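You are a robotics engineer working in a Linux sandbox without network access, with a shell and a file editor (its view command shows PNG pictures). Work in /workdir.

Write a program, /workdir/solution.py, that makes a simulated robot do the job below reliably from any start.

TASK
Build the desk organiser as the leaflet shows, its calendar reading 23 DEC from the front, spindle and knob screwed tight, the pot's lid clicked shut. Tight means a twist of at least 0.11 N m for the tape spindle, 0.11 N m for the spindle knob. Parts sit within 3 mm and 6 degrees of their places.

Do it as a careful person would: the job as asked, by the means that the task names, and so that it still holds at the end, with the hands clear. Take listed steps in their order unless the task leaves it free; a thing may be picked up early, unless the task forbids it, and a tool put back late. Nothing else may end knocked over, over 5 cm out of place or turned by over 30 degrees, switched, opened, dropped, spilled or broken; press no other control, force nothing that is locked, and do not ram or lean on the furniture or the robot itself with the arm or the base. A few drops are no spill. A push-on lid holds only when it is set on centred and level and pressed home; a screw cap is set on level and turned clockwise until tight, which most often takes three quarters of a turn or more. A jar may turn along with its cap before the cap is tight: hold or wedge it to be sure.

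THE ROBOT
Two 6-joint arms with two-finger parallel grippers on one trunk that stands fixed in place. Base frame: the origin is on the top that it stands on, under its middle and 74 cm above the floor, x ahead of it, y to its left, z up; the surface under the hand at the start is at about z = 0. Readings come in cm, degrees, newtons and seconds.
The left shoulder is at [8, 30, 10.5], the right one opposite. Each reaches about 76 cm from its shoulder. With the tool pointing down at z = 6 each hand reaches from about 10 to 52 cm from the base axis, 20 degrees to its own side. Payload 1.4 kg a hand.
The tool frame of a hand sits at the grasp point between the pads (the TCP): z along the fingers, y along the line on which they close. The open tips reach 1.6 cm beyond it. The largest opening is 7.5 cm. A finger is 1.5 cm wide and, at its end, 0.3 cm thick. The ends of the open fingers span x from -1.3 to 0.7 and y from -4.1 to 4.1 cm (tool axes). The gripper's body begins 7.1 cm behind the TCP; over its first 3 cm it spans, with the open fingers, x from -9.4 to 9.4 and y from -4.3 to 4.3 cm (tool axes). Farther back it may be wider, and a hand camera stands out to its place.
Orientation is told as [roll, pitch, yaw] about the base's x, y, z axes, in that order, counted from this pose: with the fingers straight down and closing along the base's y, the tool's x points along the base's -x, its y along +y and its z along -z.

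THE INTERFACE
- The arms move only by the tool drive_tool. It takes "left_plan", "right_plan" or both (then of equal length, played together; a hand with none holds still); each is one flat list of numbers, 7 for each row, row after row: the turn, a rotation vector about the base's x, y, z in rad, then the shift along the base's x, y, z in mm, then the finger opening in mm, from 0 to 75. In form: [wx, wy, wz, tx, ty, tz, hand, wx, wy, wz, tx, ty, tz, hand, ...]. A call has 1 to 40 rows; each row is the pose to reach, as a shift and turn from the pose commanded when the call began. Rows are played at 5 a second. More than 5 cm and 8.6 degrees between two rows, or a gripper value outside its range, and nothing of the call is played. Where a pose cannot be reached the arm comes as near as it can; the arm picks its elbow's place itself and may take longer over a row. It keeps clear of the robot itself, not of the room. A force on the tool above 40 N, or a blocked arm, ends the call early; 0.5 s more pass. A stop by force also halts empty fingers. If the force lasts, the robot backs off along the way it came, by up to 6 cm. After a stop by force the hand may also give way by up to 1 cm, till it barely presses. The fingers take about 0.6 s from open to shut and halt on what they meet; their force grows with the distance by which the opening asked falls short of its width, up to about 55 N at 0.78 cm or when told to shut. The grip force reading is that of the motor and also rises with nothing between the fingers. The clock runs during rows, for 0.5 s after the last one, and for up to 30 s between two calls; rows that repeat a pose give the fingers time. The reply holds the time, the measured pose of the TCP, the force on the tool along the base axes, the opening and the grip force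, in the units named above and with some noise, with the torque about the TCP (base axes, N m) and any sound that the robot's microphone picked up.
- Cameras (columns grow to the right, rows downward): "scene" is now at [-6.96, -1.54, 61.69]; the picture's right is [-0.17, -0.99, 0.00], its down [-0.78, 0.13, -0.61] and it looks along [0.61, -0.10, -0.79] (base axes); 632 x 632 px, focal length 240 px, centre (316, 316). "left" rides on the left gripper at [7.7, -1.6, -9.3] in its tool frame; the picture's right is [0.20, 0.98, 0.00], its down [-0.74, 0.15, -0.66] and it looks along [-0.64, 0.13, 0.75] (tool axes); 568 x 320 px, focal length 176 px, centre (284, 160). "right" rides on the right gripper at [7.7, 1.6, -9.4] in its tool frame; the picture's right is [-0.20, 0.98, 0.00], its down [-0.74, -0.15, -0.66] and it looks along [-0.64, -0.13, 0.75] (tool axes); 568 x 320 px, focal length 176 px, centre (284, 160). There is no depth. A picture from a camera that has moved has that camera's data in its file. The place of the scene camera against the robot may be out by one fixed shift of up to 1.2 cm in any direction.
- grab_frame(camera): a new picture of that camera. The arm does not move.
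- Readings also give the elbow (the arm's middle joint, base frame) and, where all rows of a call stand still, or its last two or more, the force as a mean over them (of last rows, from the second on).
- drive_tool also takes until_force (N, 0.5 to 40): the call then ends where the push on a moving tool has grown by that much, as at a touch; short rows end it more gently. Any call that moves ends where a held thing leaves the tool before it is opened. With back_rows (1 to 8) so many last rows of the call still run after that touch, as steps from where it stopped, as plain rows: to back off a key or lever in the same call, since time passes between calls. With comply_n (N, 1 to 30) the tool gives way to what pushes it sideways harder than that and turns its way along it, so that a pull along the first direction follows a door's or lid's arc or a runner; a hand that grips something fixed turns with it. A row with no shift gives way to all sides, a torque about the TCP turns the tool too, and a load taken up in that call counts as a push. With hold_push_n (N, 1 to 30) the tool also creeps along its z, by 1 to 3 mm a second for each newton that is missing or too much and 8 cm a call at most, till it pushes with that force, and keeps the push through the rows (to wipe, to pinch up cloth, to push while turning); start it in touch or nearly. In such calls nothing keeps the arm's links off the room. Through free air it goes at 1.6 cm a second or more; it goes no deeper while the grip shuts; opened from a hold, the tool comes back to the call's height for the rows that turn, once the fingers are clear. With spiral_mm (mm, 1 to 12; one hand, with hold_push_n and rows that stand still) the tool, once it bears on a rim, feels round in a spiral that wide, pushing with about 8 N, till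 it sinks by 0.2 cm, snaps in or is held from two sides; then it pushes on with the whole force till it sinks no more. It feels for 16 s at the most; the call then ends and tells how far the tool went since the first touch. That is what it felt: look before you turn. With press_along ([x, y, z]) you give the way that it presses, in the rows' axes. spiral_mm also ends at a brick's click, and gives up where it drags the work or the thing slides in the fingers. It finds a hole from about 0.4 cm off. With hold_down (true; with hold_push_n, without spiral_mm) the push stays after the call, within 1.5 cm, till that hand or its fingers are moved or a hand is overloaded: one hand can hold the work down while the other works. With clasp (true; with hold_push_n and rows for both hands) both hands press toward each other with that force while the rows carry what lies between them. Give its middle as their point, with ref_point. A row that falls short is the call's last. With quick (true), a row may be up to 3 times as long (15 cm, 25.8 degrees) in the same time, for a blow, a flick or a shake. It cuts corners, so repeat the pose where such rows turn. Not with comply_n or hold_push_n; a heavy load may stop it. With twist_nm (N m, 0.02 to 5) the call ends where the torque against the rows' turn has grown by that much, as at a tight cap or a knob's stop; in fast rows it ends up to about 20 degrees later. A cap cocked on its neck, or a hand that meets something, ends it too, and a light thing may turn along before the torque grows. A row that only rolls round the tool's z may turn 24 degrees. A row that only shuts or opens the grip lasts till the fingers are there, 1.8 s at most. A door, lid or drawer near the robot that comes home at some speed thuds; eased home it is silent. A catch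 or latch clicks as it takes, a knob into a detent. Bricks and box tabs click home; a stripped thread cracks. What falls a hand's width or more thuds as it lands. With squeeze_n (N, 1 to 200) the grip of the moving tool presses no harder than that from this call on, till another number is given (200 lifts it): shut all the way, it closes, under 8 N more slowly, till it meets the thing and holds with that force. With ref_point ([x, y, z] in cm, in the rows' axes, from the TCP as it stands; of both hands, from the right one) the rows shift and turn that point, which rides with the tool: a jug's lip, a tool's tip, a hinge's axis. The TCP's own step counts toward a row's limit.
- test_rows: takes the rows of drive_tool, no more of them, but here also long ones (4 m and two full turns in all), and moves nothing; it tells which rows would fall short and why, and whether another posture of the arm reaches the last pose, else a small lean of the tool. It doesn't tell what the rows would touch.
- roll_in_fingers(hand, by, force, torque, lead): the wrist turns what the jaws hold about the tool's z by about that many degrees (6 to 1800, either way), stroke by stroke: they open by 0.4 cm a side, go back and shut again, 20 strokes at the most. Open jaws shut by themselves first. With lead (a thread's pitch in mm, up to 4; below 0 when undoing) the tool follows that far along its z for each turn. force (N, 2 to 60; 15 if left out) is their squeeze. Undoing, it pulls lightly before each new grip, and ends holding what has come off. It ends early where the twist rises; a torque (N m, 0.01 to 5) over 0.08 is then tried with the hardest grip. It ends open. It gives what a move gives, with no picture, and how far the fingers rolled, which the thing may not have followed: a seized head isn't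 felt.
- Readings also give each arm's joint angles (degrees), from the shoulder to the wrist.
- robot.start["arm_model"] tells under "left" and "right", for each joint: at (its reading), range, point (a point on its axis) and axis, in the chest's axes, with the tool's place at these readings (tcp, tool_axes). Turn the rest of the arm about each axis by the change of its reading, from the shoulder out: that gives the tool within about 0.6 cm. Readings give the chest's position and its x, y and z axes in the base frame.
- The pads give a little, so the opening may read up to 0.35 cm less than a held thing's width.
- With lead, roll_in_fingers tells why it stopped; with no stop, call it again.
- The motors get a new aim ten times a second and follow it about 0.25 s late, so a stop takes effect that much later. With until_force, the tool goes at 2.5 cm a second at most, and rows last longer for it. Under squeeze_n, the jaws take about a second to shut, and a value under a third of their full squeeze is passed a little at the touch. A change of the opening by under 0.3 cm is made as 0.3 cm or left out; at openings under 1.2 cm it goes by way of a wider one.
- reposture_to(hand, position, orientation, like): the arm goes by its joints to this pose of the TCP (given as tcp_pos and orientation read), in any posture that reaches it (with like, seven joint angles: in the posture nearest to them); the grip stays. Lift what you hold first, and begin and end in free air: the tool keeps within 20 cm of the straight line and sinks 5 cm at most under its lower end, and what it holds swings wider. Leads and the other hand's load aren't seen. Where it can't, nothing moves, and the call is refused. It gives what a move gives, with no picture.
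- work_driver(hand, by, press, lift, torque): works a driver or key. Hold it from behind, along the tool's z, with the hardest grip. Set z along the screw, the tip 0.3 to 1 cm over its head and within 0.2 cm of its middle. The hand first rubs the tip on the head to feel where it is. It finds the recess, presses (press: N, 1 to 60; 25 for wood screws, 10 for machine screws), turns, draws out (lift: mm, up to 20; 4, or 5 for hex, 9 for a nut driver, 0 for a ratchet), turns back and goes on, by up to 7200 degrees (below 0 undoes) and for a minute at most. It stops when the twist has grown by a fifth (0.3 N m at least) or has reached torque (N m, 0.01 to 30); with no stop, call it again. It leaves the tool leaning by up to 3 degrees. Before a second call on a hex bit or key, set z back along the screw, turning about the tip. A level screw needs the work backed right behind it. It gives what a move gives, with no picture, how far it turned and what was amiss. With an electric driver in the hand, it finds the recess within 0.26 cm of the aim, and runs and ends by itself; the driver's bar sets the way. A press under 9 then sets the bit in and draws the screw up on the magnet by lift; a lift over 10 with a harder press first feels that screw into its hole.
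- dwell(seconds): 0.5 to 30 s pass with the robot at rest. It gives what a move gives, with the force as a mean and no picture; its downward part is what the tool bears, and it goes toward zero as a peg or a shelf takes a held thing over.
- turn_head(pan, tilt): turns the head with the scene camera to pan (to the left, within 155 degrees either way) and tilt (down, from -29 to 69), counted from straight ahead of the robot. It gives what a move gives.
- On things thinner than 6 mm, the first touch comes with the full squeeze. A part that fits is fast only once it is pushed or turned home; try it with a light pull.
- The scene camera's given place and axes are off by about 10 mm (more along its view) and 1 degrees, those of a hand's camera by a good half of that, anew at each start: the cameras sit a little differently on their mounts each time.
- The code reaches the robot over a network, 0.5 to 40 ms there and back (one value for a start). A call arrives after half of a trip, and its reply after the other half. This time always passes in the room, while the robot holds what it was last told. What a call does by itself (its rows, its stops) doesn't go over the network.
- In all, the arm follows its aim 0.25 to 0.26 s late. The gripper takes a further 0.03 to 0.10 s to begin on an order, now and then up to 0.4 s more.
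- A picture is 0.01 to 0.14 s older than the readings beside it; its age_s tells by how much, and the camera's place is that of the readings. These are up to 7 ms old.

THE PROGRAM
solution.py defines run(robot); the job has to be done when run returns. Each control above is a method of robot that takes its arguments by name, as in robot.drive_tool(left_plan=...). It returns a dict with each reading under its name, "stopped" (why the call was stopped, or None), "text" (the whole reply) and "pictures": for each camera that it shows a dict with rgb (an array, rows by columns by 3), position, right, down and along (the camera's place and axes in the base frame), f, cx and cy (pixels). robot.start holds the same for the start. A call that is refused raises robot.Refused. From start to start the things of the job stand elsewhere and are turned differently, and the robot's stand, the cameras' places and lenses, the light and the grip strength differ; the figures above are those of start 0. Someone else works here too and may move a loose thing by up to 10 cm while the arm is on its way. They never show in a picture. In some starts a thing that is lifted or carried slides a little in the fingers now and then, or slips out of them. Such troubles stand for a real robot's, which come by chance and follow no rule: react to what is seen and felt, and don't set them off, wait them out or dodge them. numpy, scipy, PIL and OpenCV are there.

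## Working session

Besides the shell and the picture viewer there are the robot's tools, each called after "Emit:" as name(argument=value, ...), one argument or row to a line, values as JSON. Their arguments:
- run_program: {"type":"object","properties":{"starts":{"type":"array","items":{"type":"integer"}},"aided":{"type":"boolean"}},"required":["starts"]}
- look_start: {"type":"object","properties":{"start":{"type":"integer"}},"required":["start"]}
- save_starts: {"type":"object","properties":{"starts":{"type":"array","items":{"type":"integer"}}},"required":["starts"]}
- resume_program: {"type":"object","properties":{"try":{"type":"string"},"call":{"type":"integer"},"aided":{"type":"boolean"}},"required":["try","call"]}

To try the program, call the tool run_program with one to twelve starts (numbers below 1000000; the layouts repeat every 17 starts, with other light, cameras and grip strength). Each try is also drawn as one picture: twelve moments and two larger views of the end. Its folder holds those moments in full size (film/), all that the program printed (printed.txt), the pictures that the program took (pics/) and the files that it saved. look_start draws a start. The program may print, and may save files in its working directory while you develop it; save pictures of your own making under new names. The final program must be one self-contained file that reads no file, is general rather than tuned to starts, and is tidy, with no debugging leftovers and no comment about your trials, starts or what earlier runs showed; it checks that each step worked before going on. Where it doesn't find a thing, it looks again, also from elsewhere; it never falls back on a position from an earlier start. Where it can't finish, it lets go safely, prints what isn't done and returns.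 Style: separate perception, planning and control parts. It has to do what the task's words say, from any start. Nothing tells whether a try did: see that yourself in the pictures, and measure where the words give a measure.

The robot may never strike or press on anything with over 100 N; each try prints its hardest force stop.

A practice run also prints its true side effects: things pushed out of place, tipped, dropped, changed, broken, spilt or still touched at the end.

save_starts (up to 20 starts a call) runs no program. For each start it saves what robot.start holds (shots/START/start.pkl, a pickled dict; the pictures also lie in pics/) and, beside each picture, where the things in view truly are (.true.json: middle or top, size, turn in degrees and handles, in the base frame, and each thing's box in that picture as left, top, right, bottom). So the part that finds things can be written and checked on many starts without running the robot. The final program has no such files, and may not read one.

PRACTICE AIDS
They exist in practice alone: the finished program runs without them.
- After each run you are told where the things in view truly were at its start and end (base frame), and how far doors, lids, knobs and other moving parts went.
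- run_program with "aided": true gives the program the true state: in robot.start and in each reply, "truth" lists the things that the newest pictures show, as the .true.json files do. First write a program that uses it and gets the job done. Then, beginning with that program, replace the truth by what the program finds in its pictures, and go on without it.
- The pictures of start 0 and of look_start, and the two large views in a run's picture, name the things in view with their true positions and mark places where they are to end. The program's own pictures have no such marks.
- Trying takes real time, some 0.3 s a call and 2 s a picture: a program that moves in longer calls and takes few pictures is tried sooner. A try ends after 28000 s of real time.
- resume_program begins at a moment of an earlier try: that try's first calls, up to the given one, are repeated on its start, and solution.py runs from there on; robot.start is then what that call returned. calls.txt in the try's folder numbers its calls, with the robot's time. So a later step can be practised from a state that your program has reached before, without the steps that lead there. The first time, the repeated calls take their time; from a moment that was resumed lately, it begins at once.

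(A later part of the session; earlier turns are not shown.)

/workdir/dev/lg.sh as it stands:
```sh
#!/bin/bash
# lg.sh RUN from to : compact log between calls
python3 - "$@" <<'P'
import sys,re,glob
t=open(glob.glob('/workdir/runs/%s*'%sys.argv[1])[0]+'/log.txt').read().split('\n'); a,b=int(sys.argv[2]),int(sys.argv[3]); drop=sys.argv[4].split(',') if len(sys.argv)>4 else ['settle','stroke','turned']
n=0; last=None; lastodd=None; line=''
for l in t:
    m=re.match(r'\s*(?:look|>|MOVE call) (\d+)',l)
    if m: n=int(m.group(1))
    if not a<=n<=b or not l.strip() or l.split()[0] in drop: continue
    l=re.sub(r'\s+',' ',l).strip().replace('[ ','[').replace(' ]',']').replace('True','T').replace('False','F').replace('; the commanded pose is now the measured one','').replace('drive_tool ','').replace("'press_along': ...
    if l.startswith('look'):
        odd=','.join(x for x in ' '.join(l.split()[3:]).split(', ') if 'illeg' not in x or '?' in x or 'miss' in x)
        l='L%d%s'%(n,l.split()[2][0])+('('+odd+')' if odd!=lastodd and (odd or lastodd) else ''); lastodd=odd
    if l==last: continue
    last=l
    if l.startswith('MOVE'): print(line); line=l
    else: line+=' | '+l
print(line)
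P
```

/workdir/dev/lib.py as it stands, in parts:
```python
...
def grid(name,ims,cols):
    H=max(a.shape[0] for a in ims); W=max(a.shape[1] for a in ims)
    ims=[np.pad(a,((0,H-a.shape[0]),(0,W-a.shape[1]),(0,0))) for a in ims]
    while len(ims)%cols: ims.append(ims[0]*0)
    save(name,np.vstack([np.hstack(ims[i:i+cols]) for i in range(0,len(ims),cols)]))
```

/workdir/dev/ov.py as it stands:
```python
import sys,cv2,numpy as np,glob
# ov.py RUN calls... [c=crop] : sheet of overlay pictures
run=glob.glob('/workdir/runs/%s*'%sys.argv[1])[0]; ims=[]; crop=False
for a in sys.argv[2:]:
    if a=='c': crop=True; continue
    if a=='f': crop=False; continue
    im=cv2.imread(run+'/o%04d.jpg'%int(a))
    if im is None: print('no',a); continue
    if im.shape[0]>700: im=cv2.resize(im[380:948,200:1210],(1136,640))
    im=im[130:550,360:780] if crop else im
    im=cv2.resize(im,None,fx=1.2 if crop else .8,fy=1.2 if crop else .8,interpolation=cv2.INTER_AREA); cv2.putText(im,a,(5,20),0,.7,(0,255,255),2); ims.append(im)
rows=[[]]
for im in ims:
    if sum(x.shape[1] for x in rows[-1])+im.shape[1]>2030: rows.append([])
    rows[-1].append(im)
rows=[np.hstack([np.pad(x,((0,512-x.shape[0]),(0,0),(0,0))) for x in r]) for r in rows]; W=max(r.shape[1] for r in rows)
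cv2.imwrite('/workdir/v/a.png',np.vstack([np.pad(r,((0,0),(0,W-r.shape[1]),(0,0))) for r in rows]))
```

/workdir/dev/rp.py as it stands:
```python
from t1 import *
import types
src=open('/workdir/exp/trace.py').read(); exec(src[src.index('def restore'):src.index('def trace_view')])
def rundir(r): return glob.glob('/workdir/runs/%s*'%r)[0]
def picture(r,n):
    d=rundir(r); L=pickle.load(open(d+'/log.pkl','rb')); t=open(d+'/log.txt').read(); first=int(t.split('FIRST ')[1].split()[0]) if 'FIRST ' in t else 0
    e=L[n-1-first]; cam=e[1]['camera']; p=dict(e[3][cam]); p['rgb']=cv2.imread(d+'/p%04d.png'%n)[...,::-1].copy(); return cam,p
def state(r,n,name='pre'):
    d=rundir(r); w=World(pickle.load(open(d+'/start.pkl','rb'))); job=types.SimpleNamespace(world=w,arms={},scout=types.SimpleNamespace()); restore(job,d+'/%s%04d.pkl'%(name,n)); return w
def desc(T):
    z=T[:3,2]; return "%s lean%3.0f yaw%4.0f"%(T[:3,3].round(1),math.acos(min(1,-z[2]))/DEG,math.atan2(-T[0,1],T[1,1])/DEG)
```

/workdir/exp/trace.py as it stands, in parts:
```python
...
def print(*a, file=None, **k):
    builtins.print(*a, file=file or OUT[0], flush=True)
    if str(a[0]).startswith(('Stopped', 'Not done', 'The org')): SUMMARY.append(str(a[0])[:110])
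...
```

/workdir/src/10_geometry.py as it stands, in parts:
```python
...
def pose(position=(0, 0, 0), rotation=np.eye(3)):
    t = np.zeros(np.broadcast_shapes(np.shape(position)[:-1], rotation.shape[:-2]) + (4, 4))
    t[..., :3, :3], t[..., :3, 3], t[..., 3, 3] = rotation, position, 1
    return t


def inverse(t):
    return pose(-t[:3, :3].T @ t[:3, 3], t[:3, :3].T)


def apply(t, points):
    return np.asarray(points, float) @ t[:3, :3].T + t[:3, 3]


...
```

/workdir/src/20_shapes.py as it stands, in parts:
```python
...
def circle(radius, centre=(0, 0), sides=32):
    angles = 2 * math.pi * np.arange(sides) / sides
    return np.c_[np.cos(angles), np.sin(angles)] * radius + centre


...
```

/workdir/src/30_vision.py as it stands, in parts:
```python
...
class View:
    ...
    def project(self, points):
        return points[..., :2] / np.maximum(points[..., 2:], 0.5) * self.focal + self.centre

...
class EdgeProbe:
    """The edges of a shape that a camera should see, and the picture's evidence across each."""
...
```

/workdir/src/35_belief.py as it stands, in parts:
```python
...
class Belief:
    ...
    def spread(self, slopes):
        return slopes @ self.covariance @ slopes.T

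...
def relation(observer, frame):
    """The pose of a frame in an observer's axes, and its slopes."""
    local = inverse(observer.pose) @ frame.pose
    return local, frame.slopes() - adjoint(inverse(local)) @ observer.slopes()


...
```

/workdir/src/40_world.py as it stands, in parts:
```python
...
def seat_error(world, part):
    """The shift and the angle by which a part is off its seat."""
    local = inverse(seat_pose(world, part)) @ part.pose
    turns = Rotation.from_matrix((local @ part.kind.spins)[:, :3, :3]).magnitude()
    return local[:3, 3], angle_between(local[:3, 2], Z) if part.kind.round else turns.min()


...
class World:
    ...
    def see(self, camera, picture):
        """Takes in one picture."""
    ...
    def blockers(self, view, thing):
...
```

Emit:
run_program(
  starts=[0,1,3,4,9,16],
)

```text
start 0: the program ran to its end; ended at 147 s after 70 calls; force stops 0; side effects: none; picture: runs/012_start0/film.png
truly, at the start (base frame, cm): organiser base middle [28.4, -18.3, 1.5], turned -89.0 degrees; letter divider middle [34.8, 32.1, 2.9], turned -94.0 degrees; letter divider middle [23.7, 33.0, 3.7], turned -94.0 degrees; letter divider middle [40.4, 31.7, 4.4], turned -94.0 degrees; letter divider middle [29.2, 32.5, 5.2], turned -94.0 degrees; pencil cup middle [39.3, -48.5, 5.3], turned 90.0 degrees; pencil cup middle [42.1, -60.5, 4.6], turned 132.0 degrees; pencil cup middle [39.3, -40.5, 3.8], turned 90.0 degrees; date cube middle [40.3, -12.2, 1.8], turned -155.0 degrees; date cube middle [30.5, 19.4, 3.4], turned -4.0 degrees; month bar middle [23.1, 20.0, 3.1], turned -94.0 degrees; clip pot middle [31.5, -39.2, 2.4], turned 90.0 degrees; tape roll middle [20.5, -54.0, 1.6], turned -178.0 degrees;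 tape roll middle [21.1, -43.1, 1.6], turned 99.0 degrees; tape roll middle [29.9, -65.0, 0.8], turned -1.0 degrees; clip pot lid middle [31.5, -45.4, 2.1], turned 90.0 degrees
truly, at the end (base frame, cm): organiser base middle [28.4, -18.3, 1.5], turned -89.0 degrees; letter divider middle [34.8, 32.1, 2.9], turned -94.0 degrees; letter divider middle [23.7, 33.0, 3.7], turned -94.0 degrees; letter divider middle [40.4, 31.7, 4.4], turned -94.0 degrees; letter divider middle [37.1, -5.8, 1.8], turned 40.0 degrees; pencil cup middle [39.3, -48.5, 5.3], turned 90.0 degrees; pencil cup middle [42.1, -60.5, 4.6], turned 132.0 degrees; pencil cup middle [39.3, -40.5, 3.8], turned 90.0 degrees; date cube middle [40.7, -12.4, 1.8], turned -155.0 degrees; date cube middle [30.5, 19.4, 3.4], turned -4.0 degrees; month bar middle [23.1, 20.0, 3.1], turned -94.0 degrees; clip pot middle [31.5, -39.2, 2.4], turned 90.0 degrees; tape roll middle [20.5, -54.0, 1.6], turned -178.0 degrees; tape roll middle [29.9, -65.0, 0.8], turned -1.0 degrees; spindle knob middle [31.5, -57.8, 1.6], turned 90.0 degrees; yellow t-shirt middle [22.8, 52.9, 3.2], its own corners (two of the hem, then the upper outer ends) [[14.9, 52.5, 0.1], [22.1, 53.3, 0.1], [27.7, 43.1, 0.1], [17.3, 60.6, 0.1]], the middle of its top edge [31.2, 50.7, 0.5], 21% lying open
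calls 70 t 146 rubs 3; e teal divider to its place; 70 there is no way to take the teal divider to its place; 70 there is no way to take the teal divider to its place; 70 there is no way to take the teal divider to its place; 70 there is no way to take the teal divider to its place; 70 there is no way to take the teal divider to its place; 70 there is no way to take the teal divider to its place; 70 there is no way to take the teal divider to its place; 70 there is no way to take the teal divider to its place; DEVSTOP

start 1: the program ran to its end; ended at 517 s after 312 calls; force stops 0; side effects: none; picture: runs/012_start1/film.png
truly, at the start (base frame, cm): organiser base middle [27.5, -17.0, 1.5], turned -90.0 degrees; letter divider middle [34.3, 32.0, 2.9], turned -90.0 degrees; letter divider middle [23.1, 32.0, 3.7], turned -90.0 degrees; letter divider middle [39.9, 32.0, 4.4], turned -90.0 degrees; letter divider middle [28.7, 32.0, 5.2], turned -90.0 degrees; pencil cup middle [49.7, -57.4, 2.4], turned 86.0 degrees; pencil cup middle [21.2, -59.7, 4.6], turned 95.0 degrees; pencil cup middle [39.3, -34.9, 3.6], turned -65.0 degrees; date cube middle [43.1, 8.7, 1.8], turned 159.0 degrees; date cube middle [31.0, 19.0, 3.4], turned 0.0 degrees; month bar middle [23.5, 19.0, 3.1], turned -90.0 degrees; clip pot middle [31.5, -39.2, 2.4], turned 90.0 degrees; tape roll middle [43.4, -64.8, 0.8], turned 67.0 degrees; tape roll middle [23.7, -40.5, 1.6], turned 90.0 degrees; tape roll middle [40.1, -48.4, 1.6], turned 90.0 degrees; clip pot lid middle [31.5, -45.4, 2.1], turned 90.0 degrees
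truly, at the end (base frame, cm): organiser base middle [27.5, -17.0, 1.5], turned -90.0 degrees; letter divider middle [34.3, 32.0, 2.9], turned -90.0 degrees; letter divider middle [25.9, -6.5, 4.1], turned 90.0 degrees; letter divider middle [29.1, -6.5, 4.8], turned -90.0 degrees; letter divider middle [32.3, -6.5, 5.6], turned -90.0 degrees; pencil cup middle [49.7, -57.4, 2.4], turned 86.0 degrees; pencil cup middle [21.2, -59.7, 4.6], turned 95.0 degrees; pencil cup middle [39.3, -34.9, 3.6], turned -65.0 degrees; date cube middle [43.1, 8.7, 1.8], turned 159.0 degrees; date cube middle [31.0, 19.0, 3.4], turned 0.0 degrees; month bar middle [23.5, 19.0, 3.1], turned -90.0 degrees; clip pot middle [31.5, -39.2, 2.4], turned 90.0 degrees; tape roll middle [43.4, -64.8, 0.8], turned 67.0 degrees; tape roll middle [23.7, -40.5, 1.6], turned 90.0 degrees; tape roll middle [40.1, -48.4, 1.6], turned 90.0 degrees; clip pot lid middle [31.5, -45.4, 2.1], turned 90.0 degrees
calls 312 t 517 rubs 15; Stopped: the yellow divider could not be fitted.; Not done: yellow divider, white divider, teal cube, orange cube, month bar, pot, lid, teal cup, orange cup, ye

start 3: the program ran to its end; ended at 589 s after 284 calls; force stops 0; side effects: none; picture: runs/012_start3/film.png
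truly, at the start (base frame, cm): organiser base middle [30.3, -16.2, 1.5], turned -93.0 degrees; letter divider middle [34.3, 32.0, 2.9], turned -90.0 degrees; letter divider middle [23.1, 32.0, 3.7], turned -90.0 degrees; letter divider middle [39.9, 32.0, 4.4], turned -90.0 degrees; letter divider middle [28.7, 32.0, 5.2], turned -90.0 degrees; pencil cup middle [48.3, -54.4, 2.4], turned -91.0 degrees; pencil cup middle [27.2, -66.8, 3.8], turned -57.0 degrees; pencil cup middle [38.5, -40.8, 3.8], turned 87.0 degrees; date cube middle [46.6, 20.1, 1.8], turned 124.0 degrees; date cube middle [31.0, 19.0, 3.4], turned 0.0 degrees; month bar middle [23.5, 19.0, 3.1], turned -90.0 degrees; clip pot middle [30.8, -39.1, 2.4], turned 87.0 degrees; tape roll middle [22.0, -55.9, 1.6], turned 87.0 degrees; tape roll middle [21.0, -39.5, 1.6], turned -94.0 degrees; tape roll middle [42.2, -58.3, 1.3], turned -104.0 degrees; clip pot lid middle [30.4, -45.3, 2.1], turned 87.0 degrees
truly, at the end (base frame, cm): organiser base middle [30.3, -16.2, 1.5], turned -93.0 degrees; letter divider middle [26.2, -5.4, 3.3], turned 87.0 degrees; letter divider middle [29.4, -5.5, 4.1], turned 86.0 degrees; letter divider middle [32.6, -5.8, 4.8], turned -93.0 degrees; letter divider middle [35.7, -5.9, 5.6], turned 87.0 degrees; pencil cup middle [48.3, -54.4, 2.4], turned -91.0 degrees; pencil cup middle [27.2, -66.8, 3.8], turned -57.0 degrees; pencil cup middle [38.5, -40.8, 3.8], turned 87.0 degrees; date cube middle [28.7, -13.3, 3.3], turned -93.0 degrees; date cube middle [28.5, -17.2, 3.3], turned -94.0 degrees; month bar middle [25.0, -15.0, 2.2], turned -93.0 degrees; clip pot middle [30.8, -39.1, 2.4], turned 87.0 degrees; tape roll middle [22.0, -55.9, 1.6], turned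 87.0 degrees; tape roll middle [21.0, -39.5, 1.6], turned -94.0 degrees; tape roll middle [42.2, -58.3, 1.3], turned -104.0 degrees; clip pot lid middle [30.4, -45.3, 2.1], turned 87.0 degrees
calls 284 t 589 rubs 7; 174 something has moved; 284 there is no way to take the month bar to its place; 284 there is no way to take the month bar to its place; 284 there is no way to take the month bar to its place; 284 there is no way to take the month bar to its place; 284 there is no way to take the month bar to its place; 284 there is no way to take the month bar to its place; 284 there is no way to take the month bar to its place; 284 there is no way to take the month bar to its place; DEVSTOP

start 4: the program ran to its end; ended at 883 s after 462 calls; force stops 0; side effects: none; picture: runs/012_start4/film.png
truly, at the start (base frame, cm): organiser base middle [29.3, -18.0, 1.5], turned -88.0 degrees; letter divider middle [32.0, 33.2, 2.9], turned -85.0 degrees; letter divider middle [20.8, 32.3, 3.7], turned -85.0 degrees; letter divider middle [37.6, 33.7, 4.4], turned -85.0 degrees; letter divider middle [26.4, 32.8, 5.2], turned -85.0 degrees; pencil cup middle [22.2, -55.3, 5.3], turned -133.0 degrees; pencil cup middle [41.8, -48.2, 4.6], turned 97.0 degrees; pencil cup middle [40.5, -39.1, 3.8], turned 79.0 degrees; date cube middle [45.4, 14.3, 1.8], turned 82.0 degrees; date cube middle [29.7, 20.0, 3.4], turned 5.0 degrees; month bar middle [22.2, 19.4, 3.1], turned -85.0 degrees; clip pot middle [31.5, -39.2, 2.4], turned 90.0 degrees; tape roll middle [36.6, -65.7, 0.8], turned -26.0 degrees; tape roll middle [20.7, -45.0, 1.6], turned 103.0 degrees; tape roll middle [25.2, -65.2, 0.8], turned -152.0 degrees; clip pot lid middle [31.5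, -45.4, 2.1], turned 90.0 degrees
truly, at the end (base frame, cm): organiser base middle [29.1, -18.0, 1.5], turned -88.0 degrees; letter divider middle [23.9, -7.8, 3.3], turned -88.0 degrees; letter divider middle [27.1, -7.6, 4.1], turned 92.0 degrees; letter divider middle [30.3, -7.5, 4.8], turned 92.0 degrees; letter divider middle [33.4, -7.4, 5.6], turned 93.0 degrees; pencil cup middle [32.9, -16.3, 5.9], turned 177.0 degrees; pencil cup middle [33.2, -22.5, 5.2], turned -52.0 degrees; pencil cup middle [33.4, -28.7, 4.4], turned -60.0 degrees; date cube middle [27.2, -15.3, 3.3], turned -87.0 degrees; date cube middle [27.4, -19.3, 3.3], turned -87.0 degrees; month bar middle [23.6, -17.4, 2.2], turned -88.0 degrees; clip pot middle [25.8, -24.7, 3.0], turned -89.0 degrees; tape roll middle [36.6, -65.7, 0.8], turned -26.0 degrees; tape roll middle [20.7, -45.0, 1.6], turned 103.0 degrees; tape roll middle [25.2, -65.2, 0.8], turned -152.0 degrees; clip pot lid middle [25.8, -24.7, 5.3], turned 72.0 degrees
calls 462 t 882 rubs 14; 226 the white divider has slid in the fingers; 243 something has moved; 462 there is no way to take the month bar to its place; 462 there is no way to take the month bar to its place; 462 there is no way to take the month bar to its place; 462 there is no way to take the month bar to its place; 462 there is no way to take the month bar to its place; 462 there is no way to take the month bar to its place; 462 there is no way to take the month bar to its place; DEVSTOP

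start 9: the program ran to its end; ended at 369 s after 198 calls; force stops 0; side effects: none; picture: runs/012_start9/film.png
truly, at the start (base frame, cm): organiser base middle [29.3, -16.4, 1.5], turned -94.0 degrees; letter divider middle [34.3, 32.0, 2.9], turned -90.0 degrees; letter divider middle [23.1, 32.0, 3.7], turned -90.0 degrees; letter divider middle [39.9, 32.0, 4.4], turned -90.0 degrees; letter divider middle [28.7, 32.0, 5.2], turned -90.0 degrees; pencil cup middle [38.1, -65.5, 4.5], turned 124.0 degrees; pencil cup middle [29.9, -66.0, 3.8], turned 9.0 degrees; pencil cup middle [23.3, -38.4, 3.8], turned 42.0 degrees; date cube middle [42.3, 16.1, 3.4], turned -9.0 degrees; date cube middle [31.0, 19.0, 3.4], turned 0.0 degrees; month bar middle [23.5, 19.0, 3.1], turned -90.0 degrees; clip pot middle [31.5, -39.2, 2.4], turned 90.0 degrees; tape roll middle [40.1, -52.6, 1.6], turned 170.0 degrees; tape roll middle [21.3, -64.8, 0.8], turned 155.0 degrees; tape roll middle [20.2, -49.7, 1.6], turned -116.0 degrees; clip pot lid middle [31.5, -45.4, 2.1], turned 90.0 degrees
truly, at the end (base frame, cm): organiser base middle [29.3, -16.4, 1.5], turned -94.0 degrees; letter divider middle [34.3, 32.0, 2.9], turned -90.0 degrees; letter divider middle [30.0, -5.9, 4.6], turned 86.0 degrees; letter divider middle [32.0, -6.1, 4.8], turned -94.0 degrees; letter divider middle [34.9, -6.2, 5.6], turned 86.0 degrees; pencil cup middle [38.1, -65.5, 4.5], turned 124.0 degrees; pencil cup middle [23.3, -38.4, 3.8], turned 42.0 degrees; date cube middle [42.3, 16.1, 3.4], turned -9.0 degrees; date cube middle [31.0, 19.0, 3.4], turned 0.0 degrees; month bar middle [23.5, 19.0, 3.1], turned -90.0 degrees; clip pot middle [31.5, -39.2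, 2.4], turned 90.0 degrees; tape roll middle [40.1, -52.6, 1.6], turned 170.0 degrees; clip pot lid middle [31.5, -45.4, 2.1], turned 90.0 degrees; tape spindle middle [31.5, -51.6, 3.8], turned 90.0 degrees; spindle knob middle [31.5, -57.8, 1.6], turned 90.0 degrees; yellow t-shirt middle [22.8, 52.9, 3.2], its own corners (two of the hem, then the upper outer ends) [[14.9, 52.5, 0.1], [22.1, 53.3, 0.1], [27.7, 43.1, 0.1], [17.3, 60.6, 0.1]], the middle of its top edge [31.2, 50.7, 0.5], 21% lying open
calls 198 t 369 rubs 11;  in; 198 there is no way to take the yellow divider to its place; 198 there is no way to take the yellow divider to its place; 198 there is no way to take the yellow divider to its place; 198 there is no way to take the yellow divider to its place; 198 there is no way to take the yellow divider to its place; 198 there is no way to take the yellow divider to its place; 198 there is no way to take the yellow divider to its place; 198 there is no way to take the yellow divider to its place; DEVSTOP

start 16: the program ran to its end; ended at 539 s after 307 calls; force stops 0; side effects: none; picture: runs/012_start16/film.png
truly, at the start (base frame, cm): organiser base middle [30.8, -15.4, 1.5], turned -94.0 degrees; letter divider middle [34.3, 32.0, 2.9], turned -90.0 degrees; letter divider middle [23.1, 32.0, 3.7], turned -90.0 degrees; letter divider middle [39.9, 32.0, 4.4], turned -90.0 degrees; letter divider middle [28.7, 32.0, 5.2], turned -90.0 degrees; pencil cup middle [40.7, -57.7, 5.3], turned -130.0 degrees; pencil cup middle [29.8, -66.0, 3.8], turned 105.0 degrees; pencil cup middle [45.4, -48.1, 3.4], turned 32.0 degrees; date cube middle [37.7, 24.1, 3.4], turned 6.0 degrees; date cube middle [31.0, 19.0, 3.4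], turned 0.0 degrees; month bar middle [23.5, 19.0, 3.1], turned -90.0 degrees; clip pot middle [30.8, -38.7, 2.4], turned 92.0 degrees; tape roll middle [23.7, -56.3, 1.6], turned 92.0 degrees; tape roll middle [23.0, -40.4, 1.6], turned 92.0 degrees; tape roll middle [20.3, -47.3, 1.6], turned -122.0 degrees; clip pot lid middle [31.0, -44.9, 2.1], turned 92.0 degrees
truly, at the end (base frame, cm): organiser base middle [30.8, -15.4, 1.5], turned -94.0 degrees; letter divider middle [26.6, -4.6, 3.3], turned -93.0 degrees; letter divider middle [29.9, -4.8, 4.1], turned 86.0 degrees; letter divider middle [33.0, -4.9, 4.8], turned -94.0 degrees; letter divider middle [36.2, -5.2, 5.6], turned 86.0 degrees; pencil cup middle [34.7, -14.1, 5.9], turned -73.0 degrees; pencil cup middle [34.2, -20.2, 5.2], turned -9.0 degrees; pencil cup middle [33.9, -26.5, 4.4], turned 98.0 degrees; date cube middle [29.2, -12.5, 3.3], turned -94.0 degrees; date cube middle [28.9, -16.4, 3.3], turned -94.0 degrees; month bar middle [25.4, -14.3, 2.2], turned -94.0 degrees; clip pot middle [26.7, -21.8, 3.0], turned 109.0 degrees; tape roll middle [23.7, -56.3, 1.6], turned 92.0 degrees; tape roll middle [23.0, -40.4, 1.6], turned 92.0 degrees; tape roll middle [20.3, -47.3, 1.6], turned -122.0 degrees; clip pot lid middle [26.7, -21.8, 5.3], turned 19.0 degrees
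calls 307 t 538 rubs 4; The organiser is built.
```

```bash
cd /workdir; dev/lg.sh 012_start0 0 80 | cut -c1-1800; echo; dev/lg.sh 012_start1 0 130 | cut -c1-1300
```

```text
 | L7s(spindle?,pink roll:missing,green roll:missing,blue roll:missing,knob:missing,teal divider?,orange divider?,yellow divider?,white divider?,teal cube?:illegible,orange cube?:illegible,month bar?:illegible,pot?:illegible,lid?,teal cup?:illegible,orange cup?:illegible,yellow cup?:illegible) | view pink roll [29. -54. 2.5] right | L9r(spindle?,pink roll:missing,green roll:missing,teal divider?,orange divider?,yellow divider?,white divider?,teal cube?:illegible,orange cube?:illegible,month bar?:illegible,pot?:illegible) | view pink roll [20. -51. 2.5] right | L11r(spindle?,teal divider?,orange divider?,yellow divider?,white divider?,teal cube?:illegible,orange cube?:illegible,month bar?:illegible) | view spindle [28.28 -36.07 2.4] right | L13r | view spindle [28.34 -36.04 2.41] right | L15r(teal divider?,orange divider?,yellow divider?,white divider?,teal cube?:illegible,orange cube?:illegible,month bar?:illegible) | view teal cube [39.36 -13.46 1.8] right | L17r(teal divider?,orange divider?,yellow divider?,white divider?,orange cube?:illegible,month bar?:illegible) | view orange cube [29.53 18.07 3.4] right | L19r(teal divider?) | view teal divider [28.03 31.18 5.18] left | L22l()
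MOVE call 22 cpu 5 teal divider left [28.1 31.2 8.9] lean15 yaw86 -> [32.3 -9. 9.3] lean15 yaw-89 seat | L24l | pick teal divider seen T [-0.02 0. 0.02] [0.09 0.05 0.13] | gripped 0.51 0.6 | L31l | held T T [-0.04 -0.04 2.66] 0.46 | L33l | held T T [-0.05 -0.16 1.56] 0.37 | aim [-0.15 0.03 1.65] [-0.09 0.04 0.14] | probe 1.2 [-0.05 0. 1.04] | L38l | held T T [-0.13 -0.08 1.05] 0.55 | rubbed [-0.03 0.14 1.05] | L40l | held T T [-0.1 0.01 1.06] 0.64 | L42l | held T T [-0.16 0.05 1.77] 0.41 | aim [-0. -0.01 1.57] [0.14 0.16 -0.12] | probe 1.2 [-0.06 -0.13 1.07] | L46l | held T T [-0.15 -0.22 1.04] 0.87 | rubbed [-0.07 0.12 1.] | L48l | held T T [-0.1 -0.06 1.02] 1.15 | L50l | held T T [-0.21 -0.17 1.7] 0.57 | aim [-0.08 0.24 1.55] [-0.24 0.21 -0.28] | probe 1.2 [0.08 -0.12 0.98] | L55l | held T T [-0.07 -0.18 0.96] 0.27 | down [-0.01 0. 0.88] | rubbed [0.03 -0.08 0.87] | L60l(teal divider:missing) | released F [0.03 -0.16 0.94] 0.86 | view teal divider [29. 0. 2.5] left | L62l | view teal divider [23. 6. 2.5] left | L64l | view teal divider [50. -12. 2.5] left | L66l | L68s(teal divider?) | view teal divider [37.24 -7.19 0.54] right | L70r() | SETBACK there is no way to take the teal divider to its place | calls 70 cpu 9.861624505 {'drive_tool': 164, 'grab_frame': 24}

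 | L7s(spindle:missing,pink roll?,green roll?,blue roll?,knob:missing,teal divider?,orange divider?,yellow divider?,white divider?,teal cube?:illegible,orange cube?:illegible,month bar?:illegible,pot?:illegible,lid?,teal cup?:illegible,orange cup:missing:illegible,yellow cup?) | view spindle [29. -54. 2.5] right | L9r(green roll?,teal divider?,orange divider?,yellow divider?,white divider?,teal cube?:illegible,orange cube?:illegible,month bar?:illegible,pot?:illegible,lid?,orange cup:missing:illegible) | view orange cup [23. -51. 2.5] right | L11r(green roll?,teal divider?,orange divider?,yellow divider?,white divider?,teal cube?:illegible,orange cube?:illegible,month bar?:illegible) | view green roll [24.44 -41.23 1.55] right | L13r(teal divider?,orange divider?,yellow divider?,white divider?,orange cube?:illegible,month bar?:illegible) | view month bar [24.68 18.41 3.04] left | L16l(teal divider?,orange divider?,yellow divider?,white divider?) | view teal divider [29.92 31.34 5.14] left | L18l(yellow divider?,white divider?) | view yellow divider [24.24 31.44 3.59] left | L20l(white divider?) | view white divider [35.43 31.33 2.87] left | L22l()
MOVE call 22 cpu 6 teal divider left [30. 31.8 8.5] lean14 yaw-90 -> [33.2 -7.2 9.3] lean15 yaw-90 seat | L24l | pick teal divider seen T [0.38 -0.2 0.38] [-0.34 -1.01 -0.34] | gripped 0.51 0.6 | L31l | held T T [0.13 0.16 2.95] 0.63 | L33l | held F T [0.03 0.06 1.45] 0.48 | aim [-0.03 -0.08 1.57] [-0.14 -0.08 -0.12] | probe 1.2 [0.01 -0.14 1.38] | L38l | held T T [0.26 -0.27 1.35] 1.75 | rubbed [-0.07 0.03 1.33] | L40l | held T T [0.15 -0.1 1.32] 1.03 | L42l | held T T [0.11 -0.12 1.99] 0.55 | aim [0.02 -0.02 1.68] [-0.1 0.14 0.17] | probe 1.2 [0.01 -0.03 1.08] | L46l | held T T [0.21 -0.13 1.08] 0.47 | rubbed [0.02 0.06 0.77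] | L48l | held T T [0.21 -0. 0.74] 0.37 | down [-0.09 0.2 -0.17] | L52l | released T [0.08 0.02 -0.23] 0.39
MOVE call 52 cpu 8 orange divider left [41.1 31.3 7.4] lean7 yaw-90 -> [30. -7.2 7.8] lean7 yaw-90 seat | L54l | pick orange divider seen T [0.01 -0.02 0.02] [0.48 -0.06 -0.08] | gripped 0.51 0.6 | L61l | held T T [0.17 -0.18 3.56] 1.11 | L63l | held T T [0.27 -0.13 1.35] 0.52 | aim [-0.02 0.02 1.69] [-0.08 -0.07 0.11] | probe 1.2 [-0.02 0.02 0.98] | L67l | held T T [0.11 -0.03 0.96] 0.48 | down [-0.13 0.11 0.6] | rubbed [-0.09 0.04 0.11] | L72l | released T [-0.04 -0.01 0.16] 0.46
MOVE call 72 cpu 9 yellow divider left [24.2 31.3 5.9] lean7 yaw90 -> [26.8 -7.2 6.3] lean7 yaw-90 seat | L74l | pick yellow divider seen T [-0. 0.01 -0.] [0.12 0.03 0.03] | gripped 0.51 0.6 | L79l | held T T [0.35 -0.21 3.49] 0.83 | L81l | held T T [0.36 0.14 0.56] 3.13 | aim [0.02 0.05 1.6] [-0.11 0.08 0.13] | probe 1.2 [0.03 -0.07 0.86] | L86l | held T T [0.18 -0.09 0.77] 0.38 | down [0.03 0.06 0.72] | rubbed [0.11 0.06 0.65] | L92l(yellow divider?) | released T [0.12 -0.05 0.75] 1.57
MOVE call 92 cpu 10 yellow divider right [26.7 -7.3 7.] lean1 yaw89 -> [26.8 -7.2 6.3] lean0 yaw90 seat | L96r() | pick yellow divider seen T [-0.01 -0. -0.15] [0.23 -1. 0.16] | gripped 0.51 0.6 | L103r | held T T [-0.19 -0.03 3.25] 0.86 | L105r | held T T [0.06 -0.08 1.71] 0.9 | aim [0.06 0.04 1.6] [-0.16 0.22 0.02] | probe 1.2 [-0.02 -0.07 0.65] | L110r | held T T [0.1 -0.05 0.63] 0.22 | down [-0.01 0.05 0.5] | rubbed [0.04 0.11 0.48] | L115r(yellow divider?) | released T [0.02 -0.02 0.5] 0.98
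MOVE call 115 cpu 11 yellow divider right [26.8 -7.3 6.8] lean1 yaw90 -> [26.8 -7.2 6.3] lean0 yaw90 seat | L117r() | pick yellow divider seen T [-0.01 0.01 -0.02] [-0.1 0.04 0.] | gripped 0.51 0.6 | L123r | held T T [-0.19 0.06 3.35] 1.26 | L125r | held T T [-0.02 -0.16 1.69] 0.21 | aim [0.01 0.04 1.64] [0.01 -0.07 0.06] | probe 1.2 [0.07 -0.01 0.72] | L129r | held T T [0.13 -0.06 0.73] 0.27 | down [0.04 -0.02 0.42] | rubbed [-0. -0. 0.41]
```

```bash
cd /workdir && python3 dev/ov.py 012_start1 c 74 79 81 86 92 96 110 115
```

```text
(no output)
```

View /workdir/v/a.png

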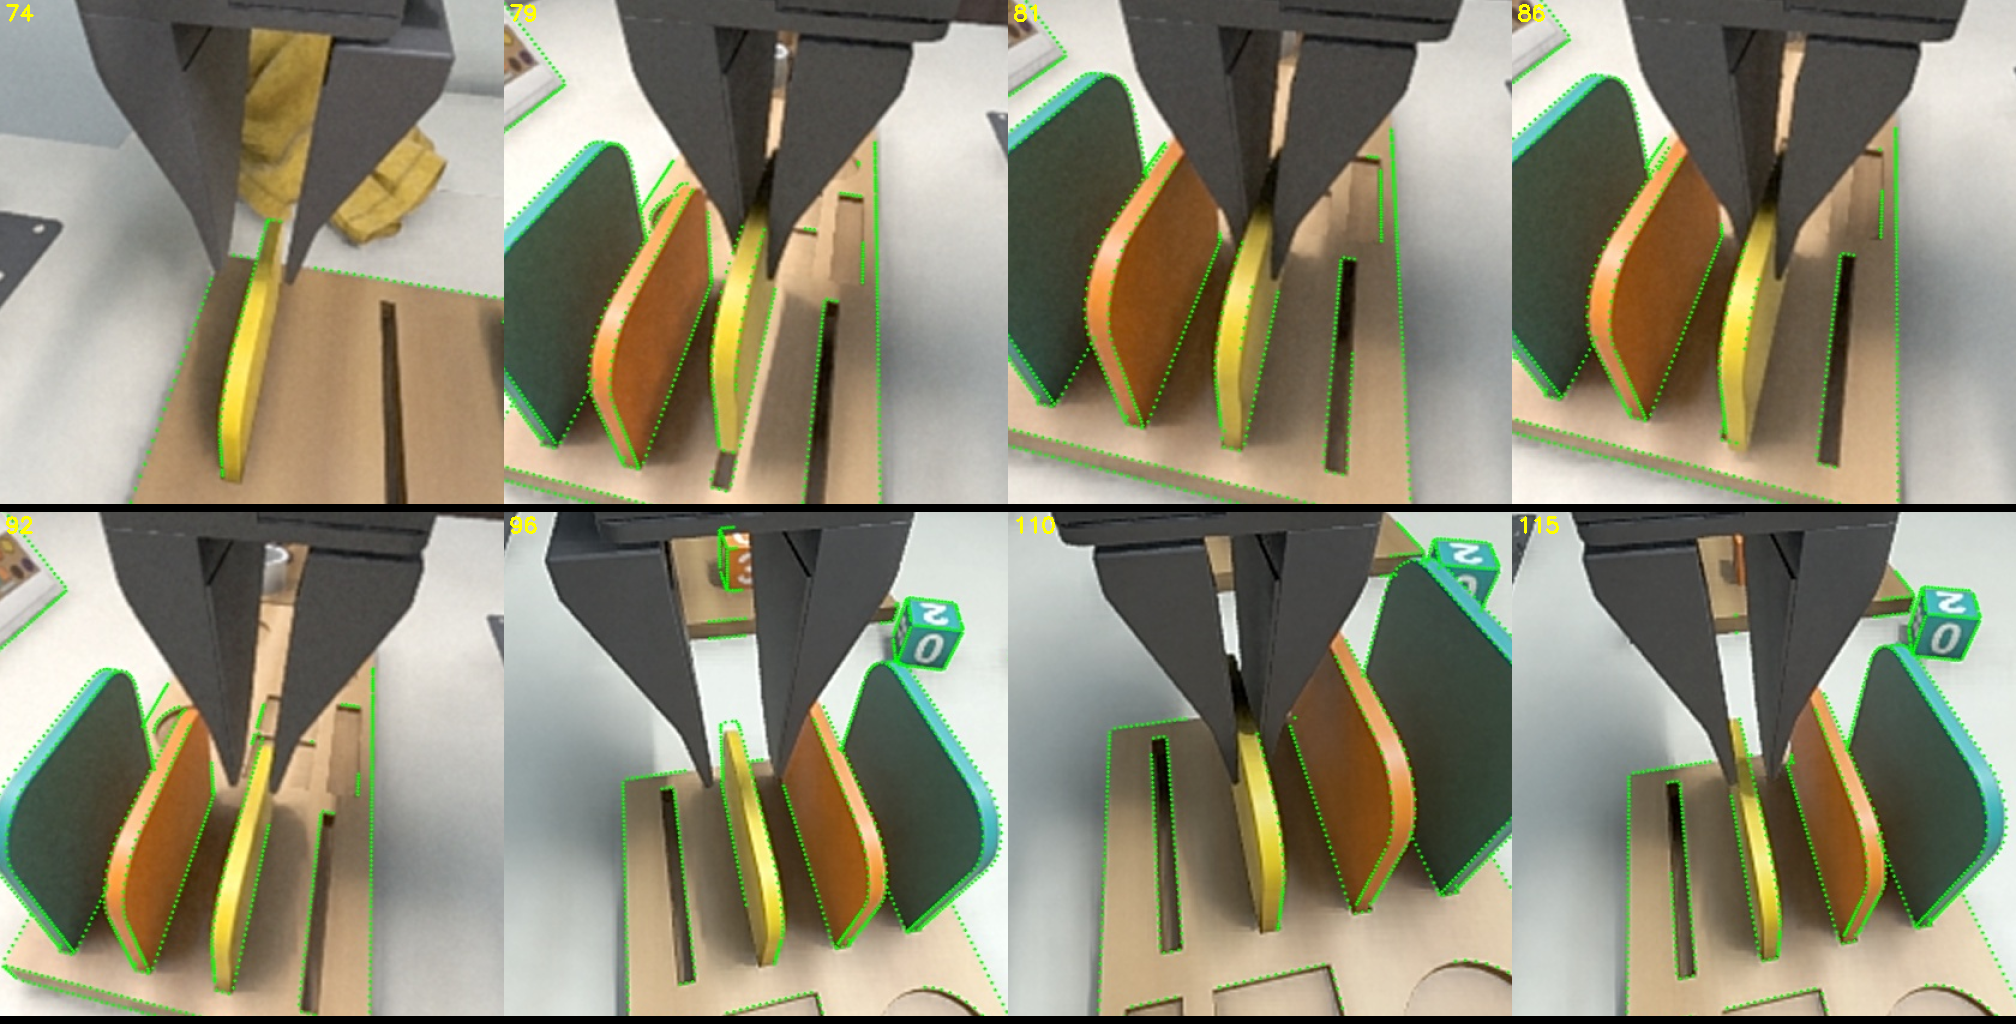

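```bash
cd /workdir && cat > dev/zm.py <<'P'
from rp import *
# zm.py RUN part local-point calls... : zoomed raw crops round a point of a part, with the model's edges
run,name,pt=sys.argv[1],sys.argv[2],np.array(eval(sys.argv[3]),float); ims=[]; R=28; K=8
for n in map(int,sys.argv[4:]):
    w=state(run,n); cam,p=picture(run,n); v=w.see(cam,p); t=w.things[name]; C=inverse(w.cameras[cam].pose)
    cands=[apply(C@t.pose,pt*s) for s in ([1,1,1],[-1,1,1])]; c=v.project(min(cands,key=norm)).round().astype(int)
    a=np.pad((255*(v.rgb/255.)**.7).astype('u1'),((R,R),(R,R),(0,0)))[max(c[1],0):c[1]+2*R,max(c[0],0):c[0]+2*R]; a=cv2.resize(a,None,fx=K,fy=K,interpolation=cv2.INTER_CUBIC)
    for x,col in ((t,(255,0,0)),(w.base,(0,255,0))):
        pr=EdgeProbe(v,x.shape,C@x.pose,w.cameras[cam].pose[2,:3],w.blockers(v,x))
        for u in (v.project(apply(C@x.pose,pr.local))-c+R+.5)*K: cv2.circle(a,(int(u[0]),int(u[1])),2,col,-1)
    a=a[::-1,::-1].copy(); cv2.putText(a,str(n),(5,20),0,.7,(255,255,0),2); ims.append(a)
    sl=relation(w.base,t)[1]; print(n,seat_error(w,t)[0].round(2),np.sqrt(np.diag(w.belief.spread(sl))).round(3))
grid('a',ims,4)
P
cd dev && OMP_NUM_THREADS=1 python3 zm.py 012_start0 "teal divider" "(4.5,0,-4.75)" 31 33 38 40 42 46 48 55; grep -n "def save" -A4 util.py
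```

```text
31 [-0.04 -0.04  2.66] [0.069 0.042 0.087 0.005 0.013 0.007]
33 [-0.05 -0.16  1.56] [0.067 0.034 0.086 0.005 0.012 0.006]
38 [-0.13 -0.08  1.05] [0.08  0.036 0.09  0.006 0.015 0.006]
40 [-0.1   0.01  1.06] [0.088 0.037 0.094 0.007 0.016 0.006]
42 [-0.16  0.05  1.77] [0.069 0.032 0.089 0.005 0.013 0.006]
46 [-0.15 -0.22  1.04] [0.08  0.035 0.092 0.006 0.015 0.006]
48 [-0.1  -0.06  1.02] [0.087 0.036 0.095 0.006 0.016 0.006]
55 [-0.07 -0.18  0.96] [0.082 0.034 0.093 0.006 0.015 0.006]
9:def save(n,rgb): cv2.imwrite(f'/workdir/v/{n}.png',np.ascontiguousarray(rgb[...,::-1]))
10-def up(a,k): return cv2.resize(a,None,fx=k,fy=k,interpolation=cv2.INTER_CUBIC)
11-import glob,os
12-def pic(path):
13-    d=json.load(open(path[:-4]+'.json')); d={k:(np.array(v) if isinstance(v,list) else v) for k,v in d.items()}
```

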